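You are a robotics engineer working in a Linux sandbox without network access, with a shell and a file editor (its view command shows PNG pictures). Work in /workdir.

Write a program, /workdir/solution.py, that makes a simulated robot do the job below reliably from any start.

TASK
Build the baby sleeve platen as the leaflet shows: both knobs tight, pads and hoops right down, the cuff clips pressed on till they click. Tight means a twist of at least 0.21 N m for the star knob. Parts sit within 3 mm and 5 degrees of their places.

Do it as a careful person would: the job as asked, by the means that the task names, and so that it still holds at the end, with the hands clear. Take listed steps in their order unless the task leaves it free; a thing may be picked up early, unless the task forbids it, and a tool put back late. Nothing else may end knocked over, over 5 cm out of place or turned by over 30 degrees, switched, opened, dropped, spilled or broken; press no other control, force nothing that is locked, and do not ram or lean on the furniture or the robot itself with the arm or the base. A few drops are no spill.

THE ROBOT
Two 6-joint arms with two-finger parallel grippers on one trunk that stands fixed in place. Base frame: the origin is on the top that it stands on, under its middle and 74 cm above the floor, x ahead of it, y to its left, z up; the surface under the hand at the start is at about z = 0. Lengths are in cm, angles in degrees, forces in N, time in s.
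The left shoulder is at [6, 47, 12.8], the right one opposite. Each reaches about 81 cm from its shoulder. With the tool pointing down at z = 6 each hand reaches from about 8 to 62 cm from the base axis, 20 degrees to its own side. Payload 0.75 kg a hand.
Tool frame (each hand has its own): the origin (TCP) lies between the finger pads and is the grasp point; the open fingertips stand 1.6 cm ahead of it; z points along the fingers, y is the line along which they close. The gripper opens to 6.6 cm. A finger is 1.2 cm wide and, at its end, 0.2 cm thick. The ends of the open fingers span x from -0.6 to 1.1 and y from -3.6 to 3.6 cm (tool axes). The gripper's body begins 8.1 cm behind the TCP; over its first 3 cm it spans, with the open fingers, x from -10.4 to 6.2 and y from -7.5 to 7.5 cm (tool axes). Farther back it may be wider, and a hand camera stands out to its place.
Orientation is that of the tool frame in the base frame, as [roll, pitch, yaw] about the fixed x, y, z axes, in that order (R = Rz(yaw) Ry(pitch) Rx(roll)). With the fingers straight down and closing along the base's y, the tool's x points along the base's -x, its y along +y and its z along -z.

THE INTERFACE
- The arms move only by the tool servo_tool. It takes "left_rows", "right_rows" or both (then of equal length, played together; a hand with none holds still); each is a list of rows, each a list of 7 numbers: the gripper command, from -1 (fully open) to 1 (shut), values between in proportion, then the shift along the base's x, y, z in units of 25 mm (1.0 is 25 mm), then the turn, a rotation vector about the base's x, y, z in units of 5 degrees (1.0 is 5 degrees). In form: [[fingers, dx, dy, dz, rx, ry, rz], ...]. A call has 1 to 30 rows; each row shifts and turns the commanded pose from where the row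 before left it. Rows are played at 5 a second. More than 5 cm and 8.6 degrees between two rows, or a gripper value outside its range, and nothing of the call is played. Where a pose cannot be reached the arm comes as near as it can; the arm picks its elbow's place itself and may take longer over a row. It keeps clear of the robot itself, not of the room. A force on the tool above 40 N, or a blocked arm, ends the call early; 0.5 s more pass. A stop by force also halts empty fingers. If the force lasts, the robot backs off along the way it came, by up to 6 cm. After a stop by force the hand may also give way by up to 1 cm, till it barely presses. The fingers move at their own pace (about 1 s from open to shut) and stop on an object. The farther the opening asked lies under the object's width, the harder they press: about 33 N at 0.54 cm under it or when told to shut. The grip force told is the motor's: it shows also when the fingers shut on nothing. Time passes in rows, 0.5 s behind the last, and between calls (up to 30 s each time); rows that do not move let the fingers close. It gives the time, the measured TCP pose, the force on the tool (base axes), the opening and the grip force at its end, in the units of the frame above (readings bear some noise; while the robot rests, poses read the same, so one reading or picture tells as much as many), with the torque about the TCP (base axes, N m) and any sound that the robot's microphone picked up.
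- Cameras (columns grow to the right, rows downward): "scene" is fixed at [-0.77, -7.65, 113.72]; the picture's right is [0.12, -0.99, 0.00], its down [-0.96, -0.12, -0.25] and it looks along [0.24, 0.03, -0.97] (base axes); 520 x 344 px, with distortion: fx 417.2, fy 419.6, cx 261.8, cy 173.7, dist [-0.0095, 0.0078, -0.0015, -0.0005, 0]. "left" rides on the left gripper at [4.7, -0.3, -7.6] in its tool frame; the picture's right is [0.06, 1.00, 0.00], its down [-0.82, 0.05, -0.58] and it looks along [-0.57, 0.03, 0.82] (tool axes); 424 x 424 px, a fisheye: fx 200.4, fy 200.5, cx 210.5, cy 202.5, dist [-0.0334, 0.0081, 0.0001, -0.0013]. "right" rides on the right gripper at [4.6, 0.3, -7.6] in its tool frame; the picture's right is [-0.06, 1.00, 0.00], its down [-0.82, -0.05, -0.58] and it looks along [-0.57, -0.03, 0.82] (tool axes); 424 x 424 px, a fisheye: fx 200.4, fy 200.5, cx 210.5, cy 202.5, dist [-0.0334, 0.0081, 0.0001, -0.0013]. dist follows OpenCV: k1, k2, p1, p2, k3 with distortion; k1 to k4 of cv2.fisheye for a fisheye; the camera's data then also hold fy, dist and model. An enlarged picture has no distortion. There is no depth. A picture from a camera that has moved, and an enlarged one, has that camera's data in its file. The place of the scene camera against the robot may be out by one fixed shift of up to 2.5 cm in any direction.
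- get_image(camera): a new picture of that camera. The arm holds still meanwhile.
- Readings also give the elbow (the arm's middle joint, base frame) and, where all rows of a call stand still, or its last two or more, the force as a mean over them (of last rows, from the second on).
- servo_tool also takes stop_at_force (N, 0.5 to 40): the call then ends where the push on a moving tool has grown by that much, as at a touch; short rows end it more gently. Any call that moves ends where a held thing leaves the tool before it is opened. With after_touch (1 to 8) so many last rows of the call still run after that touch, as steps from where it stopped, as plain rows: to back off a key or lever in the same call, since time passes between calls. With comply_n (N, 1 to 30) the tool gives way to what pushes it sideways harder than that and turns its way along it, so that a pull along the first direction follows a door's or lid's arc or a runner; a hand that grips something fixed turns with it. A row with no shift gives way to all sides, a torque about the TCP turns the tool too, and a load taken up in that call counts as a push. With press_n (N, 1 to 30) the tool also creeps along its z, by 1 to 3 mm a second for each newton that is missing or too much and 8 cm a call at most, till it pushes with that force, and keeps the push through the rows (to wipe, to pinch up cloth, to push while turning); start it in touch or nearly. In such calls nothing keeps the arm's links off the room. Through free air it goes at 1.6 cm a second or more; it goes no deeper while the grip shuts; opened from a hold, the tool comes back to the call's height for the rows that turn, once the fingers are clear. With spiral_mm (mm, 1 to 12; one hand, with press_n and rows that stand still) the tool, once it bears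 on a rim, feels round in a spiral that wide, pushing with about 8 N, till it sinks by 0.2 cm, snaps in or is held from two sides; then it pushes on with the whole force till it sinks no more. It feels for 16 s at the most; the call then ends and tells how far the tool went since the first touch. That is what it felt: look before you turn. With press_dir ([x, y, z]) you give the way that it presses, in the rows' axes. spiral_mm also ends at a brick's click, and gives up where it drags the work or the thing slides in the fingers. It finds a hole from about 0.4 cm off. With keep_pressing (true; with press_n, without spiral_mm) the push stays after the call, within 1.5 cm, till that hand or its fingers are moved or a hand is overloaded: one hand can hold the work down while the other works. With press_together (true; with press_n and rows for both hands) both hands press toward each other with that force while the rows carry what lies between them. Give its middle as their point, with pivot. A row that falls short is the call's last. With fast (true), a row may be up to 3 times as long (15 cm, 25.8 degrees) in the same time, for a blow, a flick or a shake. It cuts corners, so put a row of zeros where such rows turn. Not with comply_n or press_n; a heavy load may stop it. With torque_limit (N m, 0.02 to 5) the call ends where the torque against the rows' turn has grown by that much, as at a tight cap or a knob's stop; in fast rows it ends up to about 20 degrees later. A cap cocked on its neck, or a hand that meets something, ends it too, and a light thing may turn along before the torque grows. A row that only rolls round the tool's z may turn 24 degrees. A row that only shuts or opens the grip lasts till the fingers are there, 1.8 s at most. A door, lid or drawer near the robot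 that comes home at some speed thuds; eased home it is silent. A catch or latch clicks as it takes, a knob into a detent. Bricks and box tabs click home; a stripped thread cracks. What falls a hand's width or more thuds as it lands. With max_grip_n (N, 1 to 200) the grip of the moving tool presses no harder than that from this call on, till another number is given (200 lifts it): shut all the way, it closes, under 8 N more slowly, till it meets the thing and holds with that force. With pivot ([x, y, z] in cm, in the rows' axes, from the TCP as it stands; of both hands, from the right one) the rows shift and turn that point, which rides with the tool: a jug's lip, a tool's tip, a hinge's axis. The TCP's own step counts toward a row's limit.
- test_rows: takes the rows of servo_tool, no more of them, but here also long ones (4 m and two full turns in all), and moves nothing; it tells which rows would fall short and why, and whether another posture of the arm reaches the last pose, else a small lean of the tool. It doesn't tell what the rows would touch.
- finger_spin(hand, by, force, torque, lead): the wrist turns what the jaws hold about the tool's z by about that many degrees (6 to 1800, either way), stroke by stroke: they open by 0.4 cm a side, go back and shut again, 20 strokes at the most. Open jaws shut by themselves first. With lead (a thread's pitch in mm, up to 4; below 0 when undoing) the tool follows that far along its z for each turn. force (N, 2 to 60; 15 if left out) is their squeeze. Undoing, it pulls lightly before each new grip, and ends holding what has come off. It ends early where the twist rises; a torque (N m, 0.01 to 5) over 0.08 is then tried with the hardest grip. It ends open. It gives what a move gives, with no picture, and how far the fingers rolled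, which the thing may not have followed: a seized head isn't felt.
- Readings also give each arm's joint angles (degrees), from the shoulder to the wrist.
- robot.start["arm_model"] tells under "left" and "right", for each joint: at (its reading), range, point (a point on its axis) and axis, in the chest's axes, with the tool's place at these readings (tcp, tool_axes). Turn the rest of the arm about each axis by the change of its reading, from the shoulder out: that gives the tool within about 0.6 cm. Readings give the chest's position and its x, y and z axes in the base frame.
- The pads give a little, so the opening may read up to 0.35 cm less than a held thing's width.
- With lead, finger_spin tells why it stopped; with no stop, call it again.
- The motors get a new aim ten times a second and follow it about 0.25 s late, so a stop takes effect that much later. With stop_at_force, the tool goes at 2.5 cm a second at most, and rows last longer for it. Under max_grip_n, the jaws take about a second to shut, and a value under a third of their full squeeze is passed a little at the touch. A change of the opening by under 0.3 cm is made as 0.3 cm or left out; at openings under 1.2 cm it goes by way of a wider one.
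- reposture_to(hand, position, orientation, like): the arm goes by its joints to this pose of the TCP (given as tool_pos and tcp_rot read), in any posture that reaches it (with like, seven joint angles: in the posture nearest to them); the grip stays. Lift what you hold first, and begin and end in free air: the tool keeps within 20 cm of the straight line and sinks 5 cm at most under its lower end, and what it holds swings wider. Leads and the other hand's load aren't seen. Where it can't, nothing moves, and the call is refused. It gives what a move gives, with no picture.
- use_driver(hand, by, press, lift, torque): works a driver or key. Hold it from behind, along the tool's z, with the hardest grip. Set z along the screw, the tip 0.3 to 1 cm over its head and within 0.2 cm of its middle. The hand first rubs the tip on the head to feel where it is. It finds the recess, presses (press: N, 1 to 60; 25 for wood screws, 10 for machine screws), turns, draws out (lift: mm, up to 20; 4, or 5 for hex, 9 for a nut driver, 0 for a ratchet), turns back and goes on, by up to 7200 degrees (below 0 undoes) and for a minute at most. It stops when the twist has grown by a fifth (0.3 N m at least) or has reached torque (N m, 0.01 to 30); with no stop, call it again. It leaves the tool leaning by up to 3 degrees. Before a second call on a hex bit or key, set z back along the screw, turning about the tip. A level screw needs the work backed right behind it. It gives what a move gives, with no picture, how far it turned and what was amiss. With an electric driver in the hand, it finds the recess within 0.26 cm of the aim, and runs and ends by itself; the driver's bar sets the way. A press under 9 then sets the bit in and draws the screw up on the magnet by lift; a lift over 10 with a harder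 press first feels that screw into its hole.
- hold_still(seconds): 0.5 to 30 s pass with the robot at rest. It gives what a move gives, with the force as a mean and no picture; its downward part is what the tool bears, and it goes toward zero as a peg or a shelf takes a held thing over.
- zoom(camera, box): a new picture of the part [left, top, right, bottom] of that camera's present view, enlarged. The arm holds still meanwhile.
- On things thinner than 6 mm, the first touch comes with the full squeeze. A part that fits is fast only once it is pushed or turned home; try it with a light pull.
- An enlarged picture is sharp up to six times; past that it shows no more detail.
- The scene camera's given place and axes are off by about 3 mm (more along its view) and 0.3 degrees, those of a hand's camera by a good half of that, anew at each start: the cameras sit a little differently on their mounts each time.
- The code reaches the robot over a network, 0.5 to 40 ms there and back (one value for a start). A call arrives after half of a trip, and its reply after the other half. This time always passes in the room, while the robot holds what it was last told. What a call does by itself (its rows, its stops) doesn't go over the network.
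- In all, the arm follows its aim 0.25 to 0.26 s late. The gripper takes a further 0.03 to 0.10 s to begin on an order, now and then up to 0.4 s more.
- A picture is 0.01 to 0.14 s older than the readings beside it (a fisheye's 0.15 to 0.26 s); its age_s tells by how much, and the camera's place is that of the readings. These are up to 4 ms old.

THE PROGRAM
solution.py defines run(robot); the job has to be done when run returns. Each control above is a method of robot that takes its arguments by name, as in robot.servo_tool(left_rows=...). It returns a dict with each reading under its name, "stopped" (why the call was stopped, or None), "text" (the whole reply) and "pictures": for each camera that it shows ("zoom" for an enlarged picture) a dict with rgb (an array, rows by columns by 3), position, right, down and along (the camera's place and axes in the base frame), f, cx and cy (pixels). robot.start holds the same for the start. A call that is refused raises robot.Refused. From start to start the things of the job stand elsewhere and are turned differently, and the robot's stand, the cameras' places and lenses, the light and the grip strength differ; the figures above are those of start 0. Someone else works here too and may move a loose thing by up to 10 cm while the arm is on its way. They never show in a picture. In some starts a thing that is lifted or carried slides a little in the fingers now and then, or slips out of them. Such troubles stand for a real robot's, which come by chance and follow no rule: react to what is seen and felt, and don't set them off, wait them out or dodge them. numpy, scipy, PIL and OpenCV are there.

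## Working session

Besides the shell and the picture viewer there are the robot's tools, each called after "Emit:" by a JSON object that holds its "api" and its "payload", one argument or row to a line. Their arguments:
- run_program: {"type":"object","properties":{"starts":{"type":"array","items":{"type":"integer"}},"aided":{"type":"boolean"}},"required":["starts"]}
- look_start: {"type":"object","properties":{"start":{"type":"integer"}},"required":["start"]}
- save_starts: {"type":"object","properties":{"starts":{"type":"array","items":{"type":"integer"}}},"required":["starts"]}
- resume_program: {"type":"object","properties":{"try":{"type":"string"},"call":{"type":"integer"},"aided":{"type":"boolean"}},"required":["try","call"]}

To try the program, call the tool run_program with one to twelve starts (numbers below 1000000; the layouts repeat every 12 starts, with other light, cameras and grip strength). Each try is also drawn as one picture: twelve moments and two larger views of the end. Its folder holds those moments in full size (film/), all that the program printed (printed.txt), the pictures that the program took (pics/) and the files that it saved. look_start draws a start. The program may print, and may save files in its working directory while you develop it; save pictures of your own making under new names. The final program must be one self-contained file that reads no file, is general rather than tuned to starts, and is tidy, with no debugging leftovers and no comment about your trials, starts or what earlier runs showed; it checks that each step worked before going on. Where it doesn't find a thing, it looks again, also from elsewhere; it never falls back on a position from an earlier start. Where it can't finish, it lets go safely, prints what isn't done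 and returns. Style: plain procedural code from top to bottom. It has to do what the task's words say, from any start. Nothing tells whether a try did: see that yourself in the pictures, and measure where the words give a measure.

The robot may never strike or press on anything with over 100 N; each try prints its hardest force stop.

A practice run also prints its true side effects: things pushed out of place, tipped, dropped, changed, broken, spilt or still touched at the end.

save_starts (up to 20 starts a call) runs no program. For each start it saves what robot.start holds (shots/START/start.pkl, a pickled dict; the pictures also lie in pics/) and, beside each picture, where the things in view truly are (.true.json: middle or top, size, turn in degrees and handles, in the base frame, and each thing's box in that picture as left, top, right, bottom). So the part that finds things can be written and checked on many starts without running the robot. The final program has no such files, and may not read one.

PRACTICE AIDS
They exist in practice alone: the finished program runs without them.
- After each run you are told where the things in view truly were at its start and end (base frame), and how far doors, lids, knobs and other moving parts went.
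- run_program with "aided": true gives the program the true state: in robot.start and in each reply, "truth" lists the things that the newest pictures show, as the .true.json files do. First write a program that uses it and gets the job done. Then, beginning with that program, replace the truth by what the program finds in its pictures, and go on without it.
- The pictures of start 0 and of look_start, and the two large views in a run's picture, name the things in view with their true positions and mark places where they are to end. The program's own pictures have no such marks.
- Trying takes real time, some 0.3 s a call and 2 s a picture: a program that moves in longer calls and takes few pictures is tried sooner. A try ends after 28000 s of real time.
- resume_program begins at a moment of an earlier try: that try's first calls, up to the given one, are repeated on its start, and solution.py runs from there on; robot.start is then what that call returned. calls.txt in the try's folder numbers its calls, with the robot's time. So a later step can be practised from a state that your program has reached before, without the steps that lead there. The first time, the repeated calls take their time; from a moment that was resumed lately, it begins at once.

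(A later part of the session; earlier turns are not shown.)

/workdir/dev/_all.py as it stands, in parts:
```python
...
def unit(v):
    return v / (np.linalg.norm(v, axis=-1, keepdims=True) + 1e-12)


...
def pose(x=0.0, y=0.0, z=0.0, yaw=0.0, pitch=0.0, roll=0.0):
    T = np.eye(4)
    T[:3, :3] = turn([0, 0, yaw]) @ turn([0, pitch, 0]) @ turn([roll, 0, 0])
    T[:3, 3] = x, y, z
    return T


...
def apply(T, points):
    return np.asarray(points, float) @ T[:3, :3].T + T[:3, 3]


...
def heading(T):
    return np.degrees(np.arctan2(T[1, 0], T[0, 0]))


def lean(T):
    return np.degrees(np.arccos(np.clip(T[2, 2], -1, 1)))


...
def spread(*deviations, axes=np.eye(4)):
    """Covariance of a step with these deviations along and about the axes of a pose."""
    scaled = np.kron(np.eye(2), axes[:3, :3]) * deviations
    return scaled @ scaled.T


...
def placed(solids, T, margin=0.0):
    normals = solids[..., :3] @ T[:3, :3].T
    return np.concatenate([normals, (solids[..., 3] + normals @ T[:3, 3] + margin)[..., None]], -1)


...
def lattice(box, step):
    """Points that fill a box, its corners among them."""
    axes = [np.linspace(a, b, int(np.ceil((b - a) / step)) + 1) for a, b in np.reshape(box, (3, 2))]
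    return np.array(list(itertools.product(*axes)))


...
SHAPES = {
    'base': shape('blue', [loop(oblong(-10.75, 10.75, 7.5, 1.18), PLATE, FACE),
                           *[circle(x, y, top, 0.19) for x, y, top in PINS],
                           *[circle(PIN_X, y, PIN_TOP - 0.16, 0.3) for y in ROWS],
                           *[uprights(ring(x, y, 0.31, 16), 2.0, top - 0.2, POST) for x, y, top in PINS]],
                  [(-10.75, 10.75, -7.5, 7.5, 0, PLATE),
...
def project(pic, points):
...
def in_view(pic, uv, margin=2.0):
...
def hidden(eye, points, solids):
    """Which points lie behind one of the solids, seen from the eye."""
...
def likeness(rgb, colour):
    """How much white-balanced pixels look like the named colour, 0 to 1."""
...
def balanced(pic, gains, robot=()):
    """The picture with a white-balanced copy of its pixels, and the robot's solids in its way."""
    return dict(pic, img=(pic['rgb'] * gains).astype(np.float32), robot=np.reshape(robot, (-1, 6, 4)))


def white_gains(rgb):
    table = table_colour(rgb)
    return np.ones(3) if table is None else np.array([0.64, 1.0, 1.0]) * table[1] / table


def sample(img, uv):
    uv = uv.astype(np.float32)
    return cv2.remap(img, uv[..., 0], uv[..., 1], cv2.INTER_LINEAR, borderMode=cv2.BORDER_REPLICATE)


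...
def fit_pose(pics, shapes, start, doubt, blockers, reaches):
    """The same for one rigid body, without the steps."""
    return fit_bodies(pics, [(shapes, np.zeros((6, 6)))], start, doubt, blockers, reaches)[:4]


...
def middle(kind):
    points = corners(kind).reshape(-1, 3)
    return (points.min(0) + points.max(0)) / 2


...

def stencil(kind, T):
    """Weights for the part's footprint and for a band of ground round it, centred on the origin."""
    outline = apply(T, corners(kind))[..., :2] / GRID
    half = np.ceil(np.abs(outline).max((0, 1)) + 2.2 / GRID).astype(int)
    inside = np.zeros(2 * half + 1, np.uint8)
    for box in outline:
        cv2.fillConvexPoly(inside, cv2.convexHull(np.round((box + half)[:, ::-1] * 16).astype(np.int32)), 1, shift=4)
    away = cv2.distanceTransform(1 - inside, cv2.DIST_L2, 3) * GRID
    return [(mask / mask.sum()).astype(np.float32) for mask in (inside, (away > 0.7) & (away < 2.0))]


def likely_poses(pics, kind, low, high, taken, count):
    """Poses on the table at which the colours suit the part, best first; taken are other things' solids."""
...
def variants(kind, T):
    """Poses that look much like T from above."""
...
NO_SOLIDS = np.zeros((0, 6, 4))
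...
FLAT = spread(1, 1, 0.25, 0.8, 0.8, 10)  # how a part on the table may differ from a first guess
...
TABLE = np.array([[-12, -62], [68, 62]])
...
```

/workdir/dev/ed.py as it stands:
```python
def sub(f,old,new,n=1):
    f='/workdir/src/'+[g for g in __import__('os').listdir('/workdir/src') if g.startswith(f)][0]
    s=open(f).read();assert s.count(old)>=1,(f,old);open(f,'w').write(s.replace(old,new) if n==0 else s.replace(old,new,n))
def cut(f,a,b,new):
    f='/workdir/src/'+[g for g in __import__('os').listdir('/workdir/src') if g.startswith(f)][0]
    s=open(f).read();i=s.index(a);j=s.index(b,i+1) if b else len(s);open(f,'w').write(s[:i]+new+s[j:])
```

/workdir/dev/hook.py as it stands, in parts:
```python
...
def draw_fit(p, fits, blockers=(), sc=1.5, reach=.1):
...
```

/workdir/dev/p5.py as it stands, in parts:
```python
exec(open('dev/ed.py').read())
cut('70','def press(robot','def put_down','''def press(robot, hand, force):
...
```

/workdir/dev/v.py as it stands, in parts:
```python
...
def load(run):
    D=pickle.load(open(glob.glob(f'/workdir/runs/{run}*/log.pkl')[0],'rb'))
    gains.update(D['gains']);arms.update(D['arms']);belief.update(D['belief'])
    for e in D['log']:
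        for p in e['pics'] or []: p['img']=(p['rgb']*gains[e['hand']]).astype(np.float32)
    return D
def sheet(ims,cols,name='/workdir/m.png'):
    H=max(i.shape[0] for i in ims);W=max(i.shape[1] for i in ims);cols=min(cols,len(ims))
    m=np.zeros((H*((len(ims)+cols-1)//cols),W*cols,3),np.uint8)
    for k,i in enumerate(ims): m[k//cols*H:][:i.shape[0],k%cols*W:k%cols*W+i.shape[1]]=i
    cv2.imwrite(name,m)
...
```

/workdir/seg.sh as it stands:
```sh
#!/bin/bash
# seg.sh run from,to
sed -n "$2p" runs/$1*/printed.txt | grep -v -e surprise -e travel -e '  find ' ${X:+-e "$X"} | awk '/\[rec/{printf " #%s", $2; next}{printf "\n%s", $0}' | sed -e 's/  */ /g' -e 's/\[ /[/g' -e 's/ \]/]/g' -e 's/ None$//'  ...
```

View /workdir/runs/036_start2/film.png

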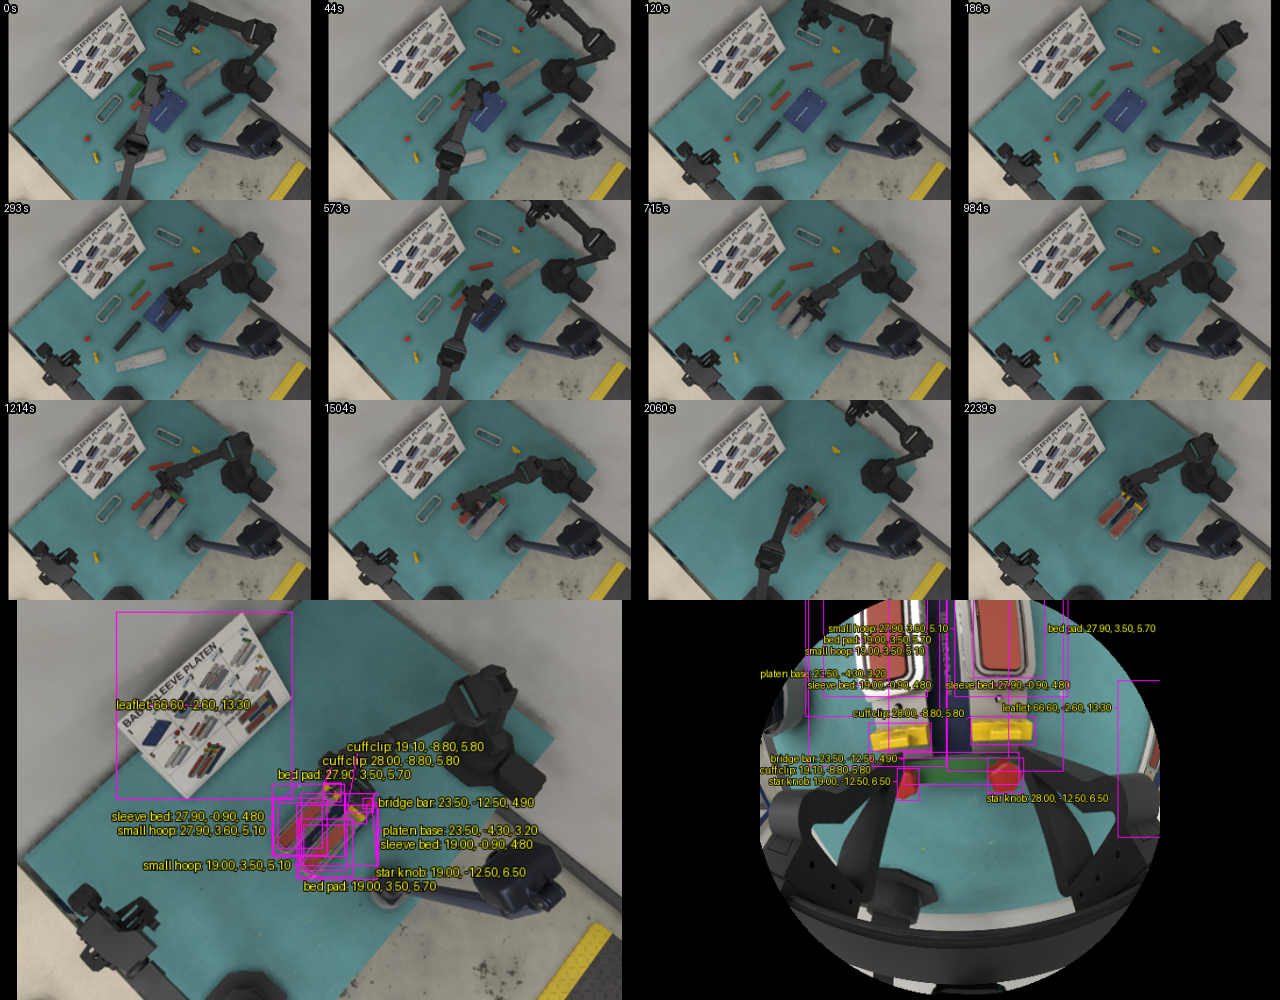

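```bash
cd /workdir; ./seg.sh 036_start3 1428,1502; sed -n 30,50p runs/036_start3/printed.txt
```

```text
 MARK 37 clip call 1292
 plan clip [50. 50. 50. 50.]
PLAN clip right 18 False [27. -39. 0.] 14.8 t 1860.6
 orient platen [0. 0. 0. 0. 0. 0.] 0.0 0 sd [0.7 0.7 0.7 2. 2. 2.] [(-0.1), np.float64(0.1)] #405
 orient loose [0.05 -0.01 0.2 0.1 -0.32 -0.04] 0.97 114 sd [0.03 0.03 0.11 1.52 1.23 0.54] [] #406
 measure clip [0. 0.01 -0.01 0. 0.03 0.07] 0.85 87 #407
 steered [-0.14 0. -0.03] [-0.1 0.7 0.3]
 orient platen [0. 0. 0. 0. 0. 0.] 0.0 0 sd [0.7 0.7 0.7 2. 2. 2.] [(-0.1), np.float64(0.1)] #408
 orient loose [0.01 0.01 0.02 0.51 1.13 -0.17] 0.96 105 sd [0.02 0.02 0.06 1.19 1.03 0.48] [] #409
 measure clip [0.07 0.02 -0.18 -0.33 -0.39 -0.03] 0.98 51 #410
 steered [-0.06 0.01 0.03] [0.2 -0.1 0.1]
 orient platen [0. 0. 0. 0. 0. 0.] 0.0 0 sd [0.7 0.7 0.7 2. 2. 2.] [(-0.1), np.float64(0.1)] #411
 orient loose [0.01 0.06 0.05 0.55 0.23 0.26] 0.77 75 sd [0.03 0.02 0.04 0.89 1.21 0.49] [] #412
 measure clip [-0.07 -0.03 0.05 -0.26 0.02 -0.24] 0.7 49 #413
 closed in [-0.07 0.08 -0.2 0.11 -1.51 0.62]
 width 5.16 20.2
 load clip [-0.2 -0.02 0.44 -0.01 -14.8 0.07] 0.81 78 SLIPPED #414
 MARK 38 clip held call 1310
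 orient platen [0.06 0.47 0.79 -0.89 0.08 0.03] 0.39 22 sd [0.7 0.61 0.42 1.88 1.36 1.79] [(-0.1), np.float64(0.1)] #415
 orient loose [0. 0. 0. 0. 0. 0.] 0.0 0 sd [0.7 0.7 0.7 2. 2. 2.] [] #416
 load clip [-0.01 -0. 0.02 -0.01 0.11 0.07] 0.78 75 #417
 steered [-0.04 -0.12 0.12] [-0.4 0.1 0.2]
 lower [0.02 0.03 1.34 0.23 -0.35 0.27] [-0.1, -1.5, 1.3]
 lower [0.03 -0.04 0.92 -0.07 0.02 -0.41] [0.9, -0.6, 0.6]
 lower [0.15 0.07 0.59 0.13 -0.07 -0.24] [0.9, -0.3, 0.4]
 lower [-0.09 0.02 0.19 0.33 -0.17 -0.08] [-0.2, -0.7, 3.0]
 lower [0. 0.05 0.09 -0.07 -0.19 -0.08] [-6.8, -2.1, 13.7]
 MARK 39 clip call 1323
 plan clip [8.1 2.9 50. 50.]
PLAN clip right 0 True [4.6 -4.5 4.4] 2.9 t 1898.6
 orient platen [0.2 0.48 0.45 1.17 -1. 0.63] 0.42 45 sd [0.34 0.53 0.34 1.35 1.08 1.68] [(-0.2), np.float64(0.1)] #418
 orient loose [-0.2 -0.03 -0.17 0.23 -0.38 -0.5] 0.61 33 sd [0.04 0.04 0.16 1.76 1.91 0.75] [] #419
 measure clip [0.39 0.01 -0.18 0.07 0.14 0.11] 0.75 81 #420
 steered [-0.06 0.02 0.15] [-0.1 0.2 0.1]
 orient platen [0. 0. 0. 0. 0. 0.] 0.0 0 sd [0.7 0.7 0.7 2. 2. 2.] [(-0.1), np.float64(0.1)] #421
 orient loose [-0.06 -0.08 -0.04 -0.14 -2.36 0.04] 0.79 49 sd [0.03 0.03 0.08 1.55 0.79 0.63] [] #422
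 measure clip [-0.01 -0.01 0.02 0.07 0.43 -0.1] 0.78 97 #423
 steered [-0.01 0.06 0.1] [-0. -0.3 0.]
 orient platen [0. 0. 0. 0. 0. 0.] 0.0 0 sd [0.7 0.7 0.7 2. 2. 2.] [(-0.1), np.float64(0.1)] #424
 orient loose [0.01 -0.04 0.07 0.29 -0.21 -0.32] 0.69 31 sd [0.03 0.02 0.07 1.36 1.33 0.72] [] #425
 measure clip [-0.01 0.05 -0.06 -0.07 0.22 0.2] 0.68 61 #426
 closed in [0.17 0.06 0.22 0.26 2.25 -0.24]
 width 0.0 13.7
Trying again: the fingers missed the clip
 TRUE cuff clip [29.0, 40.4, 0.8] 53.0 90 [0.0, 1.6]
 TRUE cuff clip [29.0, -37.5, 0.8] 0.0 90 [0.0, 1.6]
  find pad [ 50.6 -10.7   0.4] 92 0.6 196 1.0
  find pad [39.8  2.6  0.3] 113 0.7 258 1.0
  find knob [32.7 45.4  1.1] 34 0.75 194 1.0
  find knob [ 40.5 -38.9   1. ] 52 0.75 190 1.0
  find knob [38.2  6.2  1.1] 60 0.33 94 0.75
  find knob [42.6 -4.2  1.1] 44 0.36 94 0.75
  find clip [ 21.2 -48.1   1.4] 156 0.84 134 1.0
  find clip [28.4 38.9  0.8] -39 0.59 177 1.0
  find clip [ 20.4 -49.5   1.4] 7 0.34 45 1.0
  find clip [ 22.2 -46.    1.4] 157 0.43 76 1.0
    [rec 0 t=5 cpu=18]
  travel left [-60. -20. 100.   0. 100.   0.] ways 1 room 2.1 1.8
  travel right [  0. -20. 100.   0. 100.   0.] ways 1 room 12.0 2.5
  find clip [ 20.7 -47.8   0.8] 20 0.8 97 0.7
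  find clip [ 38.8 -56.5   0.8] -97 0.03 5 0.25
  find clip [ 36.9 -58.4   1.4] 0 0.0 0 0.2
    [rec 1 t=26 cpu=20]
  fingers left [-0.09  0.16  0.35] 1.0 156
  travel left [-62.  21.  66.   0.  93.  58.] ways 1 room 2.5 1.5
  find base [22.8  0.6  3.2] -9 0.8 300 0.94
  find base [17.8  1.4  3.6] 171 0.48 122 0.72
```

```bash
cd /workdir; python3 dev/v.py 036_start3 s1.0 c4 407 410 414 420 423:1 426:1 0 
```

```text
(no output)
```

View /workdir/m.png

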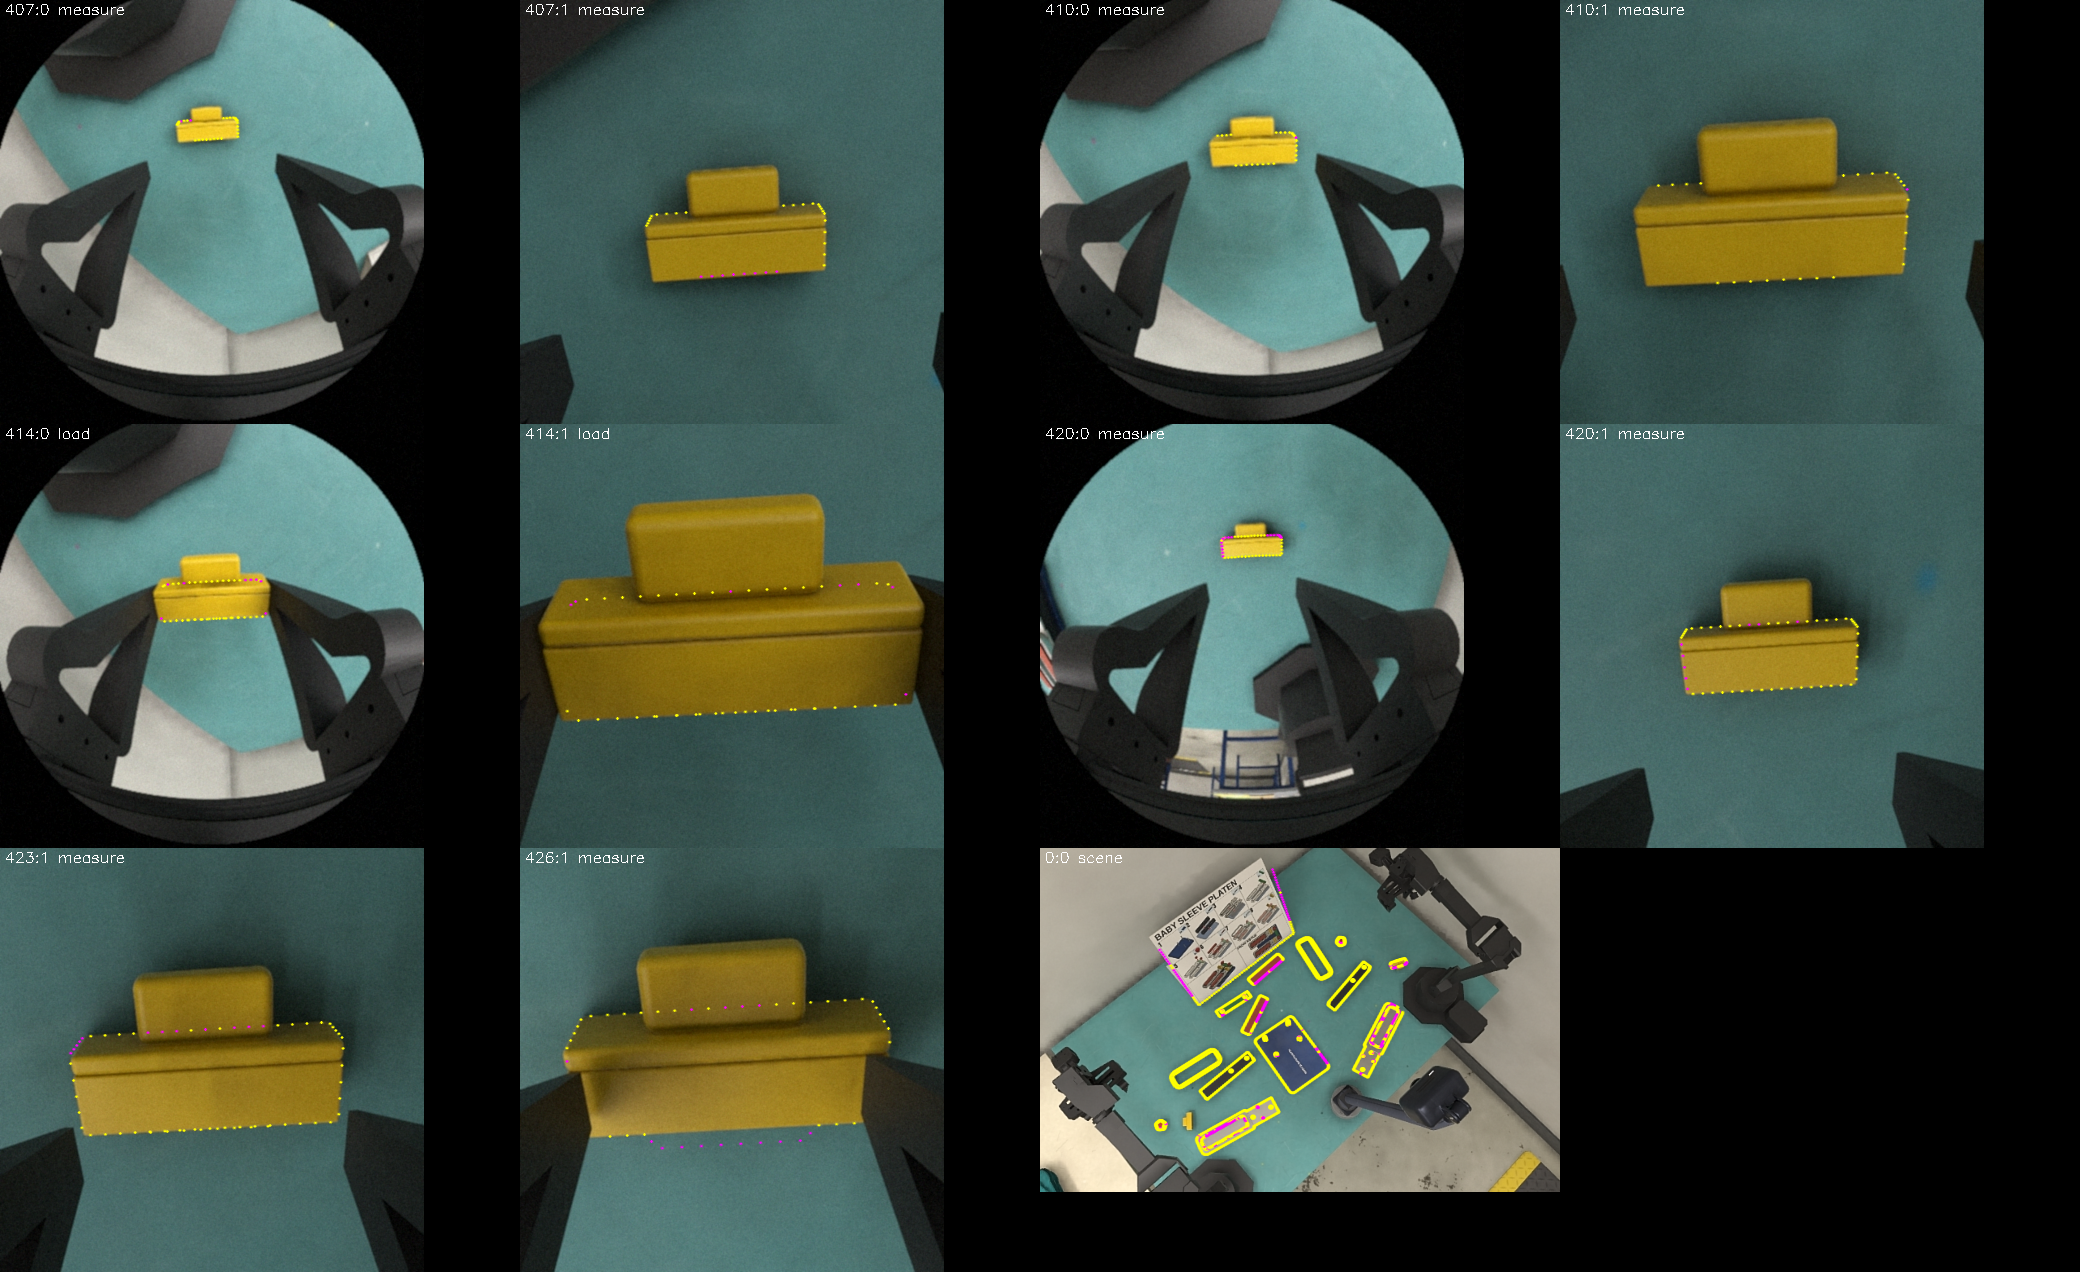

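```bash
cd /workdir; ls runs/036_start3/ ; ls runs/036_start3/pics | head -50 | tr '\n' ' '; ls runs/036_start3/pics | wc -l; cat runs/036_start3/pics/$(ls runs/036_start3/pics | grep zoom.json | head -1); du -sh runs; df -h /workdir | tail -1; cat dev/t_find.py; head -20 runs/036_start3/calls.txt | cut -c1-150
```

```text
calls.txt
film
film.png
log.pkl
pics
printed.txt
solution.py
000_left.json 000_left.png 000_right.json 000_right.png 000_scene.json 000_scene.png 004_scene.json 004_scene.png 005_zoom.json 005_zoom.png 006_zoom.json 006_zoom.png 007_zoom.json 007_zoom.png 008_zoom.json 008_zoom.png 009_zoom.json 009_zoom.png 010_zoom.json 010_zoom.png 011_zoom.json 011_zoom.png 012_zoom.json 012_zoom.png 013_zoom.json 013_zoom.png 014_zoom.json 014_zoom.png 015_zoom.json 015_zoom.png 016_zoom.json 016_zoom.png 017_zoom.json 017_zoom.png 018_zoom.json 018_zoom.png 019_zoom.json 019_zoom.png 023_scene.json 023_scene.png 024_zoom.json 024_zoom.png 025_zoom.json 025_zoom.png 026_zoom.json 026_zoom.png 027_zoom.json 027_zoom.png 028_zoom.json 028_zoom.png 1090
{"position": [-6.81, 23.07, 144.73], "right": [-0.676, -0.7369, 0.0], "down": [-0.699, 0.6413, -0.3164], "along": [0.2332, -0.2139, -0.9486], "f": 1572.0, "cx": 851.2, "cy": 292.2, "age_s": 0.043}3.2G	runs
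/dev/vda        252G  4.6G   77G   6% /
from gl import *
import time,json
ims=[]
for run in sys.argv[1:]:
    P=load(run);pics=group(P,'s1');t=time.time()
    block_=[];im=cv2.resize(pics[0]['rgb'][:,:,::-1],None,fx=1.7,fy=1.7)
    for kind,n in (('base',1),('leaflet',1),('bed',2),('hoop',2),('riser',2),('bar',1),('pad',2),('knob',2),('clip',2)):
        z=1.5 if kind=='base' else .3
        F=find(pics,[(kind,pose())],(-14,-66),(76,66),block_,n+(kind!='base'),(1,1,z,.3,.3,10))
        print(kind,['%.2f %s %.0f l%.0f'%(s,apply(T,middle(kind)).round(1),heading(T),lean(T)) for s,T in F],round(time.time()-t,1))
        for s,T in F[:n]:
            draw(pics[0],[(kind,pose())],T,1.7,im=im)
            block_+=list(placed(SHAPES[kind]['solids'],T))
        if kind=='base':
            for p in pics: p['position']=p['position']-[0,0,F[0][1][2,3]]
    ims.append(im)
sheet(ims,2)
1 3.6 s servo_tool
2 5.3 s servo_tool
3 5.3 s get_image
4 5.4 s zoom
5 5.4 s zoom
6 5.4 s zoom
7 5.4 s zoom
8 5.5 s zoom
9 5.5 s zoom
10 5.5 s zoom
11 5.5 s zoom
12 5.5 s zoom
13 5.6 s zoom
14 5.6 s zoom
15 5.6 s zoom
16 5.6 s zoom
17 5.7 s zoom
18 5.7 s zoom
19 25.6 s servo_tool
20 26.5 s servo_tool
```

```bash
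cd /workdir; cat > dev/p6.py <<'EOF'
exec(open('dev/ed.py').read())
sub('20','def stencil(kind, T):','''def coverage(pics, kind, T, blockers):
    """How well a part at T and the patch of its colour in the pictures cover each other, 0 to 1."""
    shape, centre, both, either = SHAPES[kind], apply(T, middle(kind)), 0, 1e-6
    reach = np.linalg.norm(shape['hull'] - middle(kind), axis=1).max() + 0.6
    for pic in pics:
        along = unit(centre - pic['position'])
        across = unit(np.cross(along, pic['down']))
        plane = centre + lattice((-reach, reach, -reach, reach, 0, 0), reach / 24) @ [across, np.cross(along, across), along]
        plane = plane[in_view(pic, project(pic, plane))]
        if len(plane):
            beyond = plane + reach * unit(plane - pic['position'])
            inside = hidden(pic['position'], beyond, placed(shape['solids'], T))
            counts = ~hidden(pic['position'], plane, pic['robot']) & (inside | ~hidden(pic['position'], beyond, blockers))
            coloured = likeness(sample(pic['img'], project(pic, plane)[None])[0], shape['colour'])
            both += (coloured * inside)[counts].sum()
            either += np.maximum(coloured, inside)[counts].sum()
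    return both / either


def stencil(kind, T):''')
EOF
python3 dev/p6.py
cat > dev/sv.py <<'EOF'
# helpers: load scene surveys of a run from its pics folder
import sys,glob,json,os
exec(open('/workdir/dev/v.py').read().split("if __name__")[0])
def surveys(run):
    d=glob.glob(f'/workdir/runs/{run}*/pics')[0];out=[];cur=None
    for f in sorted(glob.glob(d+'/*.json'),key=lambda f:int(os.path.basename(f).split('_')[0])):
        if 'true' in f: continue
        n,cam=os.path.basename(f)[:-5].split('_')
        if int(n)==0: continue
        if cam=='scene': cur=[];out.append(cur)
        elif cam!='zoom': cur=None
        if cur is not None:
            p={k:(np.array(v) if isinstance(v,list) else v) for k,v in json.load(open(f)).items()}
            p['rgb']=cv2.imread(f[:-5]+'.png')[:,:,::-1].copy();cur.append(p)
    g=white_gains(out[0][0]['rgb'])
    return [[balanced(p,g) for p in S] for S in out]
EOF
cat > dev/t6.py <<'EOF'
exec(open('/workdir/dev/sv.py').read())
ims=[]
for run in sys.argv[1:]:
    pics=surveys(run)[0]
    b=fit_pose(pics,[('base',pose())],likely_poses(pics,'base',*TABLE,NO_SOLIDS,1)[0],spread(1,1,1.5,.3,.3,10),NO_SOLIDS,(1.2,.6,.3,.15,.1))[0]
    for p in pics: p['position']=p['position']-[0,0,b[2,3]]
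    print(run,b[2,3])
    for T in likely_poses(pics,'clip',*TABLE,NO_SOLIDS,2):
        for S in variants('clip',T):
            F,_,share,n=fit_pose(pics,[('clip',pose())],S,FLAT,NO_SOLIDS,(1.2,.6,.3,.15,.1))
            print('  ',apply(F,middle('clip')).round(1),round(lean(F)),round(heading(F@pose(yaw=90))),round(share,2),n,round(coverage(pics,'clip',F,NO_SOLIDS),2))
            c=apply(F,middle('clip'));p=[p for p in pics if in_view(p,project(p,c),20)][-1];u,v=(project(p,c)*3).astype(int)
            im=np.pad(draw_fit(p,[([('clip',pose())],F)],(),3),((120,120),(120,120),(0,0)));ims.append(im[v:v+240,u:u+240])
        print()
sheet(ims,8)
EOF
python3 dev/t6.py 036_start3 036_start2 024_start0 024_start1 023_start5 2>&1 | tail -80
```

```text
036_start3 1.0561767093415395
   [ 21.2 -48.1   1.4] 0 -114 0.84 135 0.76
   [ 21.2 -48.1   1.4] 0 66 0.84 135 0.76
   [ 20.7 -47.9   0.8] 90 -114 0.77 121 0.87
   [ 21.3 -47.7   0.8] 90 83 0.36 84 0.65

   [28.2 38.6  1.4] 0 143 0.52 97 0.69
   [28.2 38.6  1.4] 0 -37 0.52 97 0.69
   [28.4 38.9  0.8] 90 143 0.6 180 0.83
   [28.4 38.6  0.8] 90 -37 0.33 72 0.56

036_start2 0.7550532812312696
   [ 32.7 -43.7   1.3] 0 -176 0.6 158 0.77
   [ 32.7 -43.7   1.3] 0 4 0.6 158 0.77
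   [ 32.6 -43.2   0.6] 90 -176 0.91 265 0.91
   [ 32.5 -43.4   0.8] 90 -5 0.35 152 0.69

   [31.4 37.7  1.3] 1 154 0.75 129 0.83
   [31.4 37.7  1.3] 1 -26 0.75 129 0.83
   [31.5 38.2  0.8] 90 164 0.3 61 0.59
   [31.3 37.3  0.8] 90 -21 0.41 83 0.63

024_start0 0.26524930521853934
   [ 38.5 -47.3   1.3] 1 158 0.99 107 0.68
   [ 38.5 -47.3   1.3] 1 -22 0.99 107 0.68
   [ 38.3 -47.7   0.8] 90 159 0.37 47 0.61
   [ 38.3 -47.8   0.7] 90 -22 0.85 155 0.87

   [34.5 43.1  1.3] 0 99 0.77 109 0.73
   [34.5 43.1  1.3] 0 -81 0.77 109 0.73
   [34.4 43.   0.8] 90 116 0.36 73 0.66
   [33.9 43.   0.7] 90 -82 0.72 100 0.84

024_start1 -0.5141684160063545
   [ 26.2 -34.5   1.4] 0 176 0.67 149 0.77
   [ 26.2 -34.5   1.4] 0 -4 0.67 149 0.77
   [ 26.3 -34.3   0.7] 90 168 0.85 195 0.87
   [ 26.3 -34.6   0.8] 90 -25 0.45 155 0.67

   [19.5 50.3  1.3] 0 140 0.94 255 0.67
   [19.5 50.3  1.3] 0 -40 0.94 255 0.67
   [19.8 50.7  0.7] 90 140 0.94 302 0.88
   [19.8 50.8  0.8] 90 -41 0.58 180 0.54

023_start5 0.26696102933283067
   [ 29.8 -33.4   1.4] 0 -124 0.5 74 0.75
   [ 29.8 -33.4   1.4] 0 56 0.5 74 0.75
   [ 29.5 -33.3   0.7] 90 -117 0.87 138 0.88
   [ 29.8 -33.4   0.8] 90 53 0.38 87 0.7

   [ 30.7 -31.8   1.4] 0 -113 0.36 48 0.44
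   [ 30.7 -31.8   1.4] 0 67 0.36 48 0.44
   [ 30.5 -31.2   0.8] 90 -117 0.29 42 0.36
   [ 30.9 -31.    0.8] 90 61 0.27 58 0.3
```

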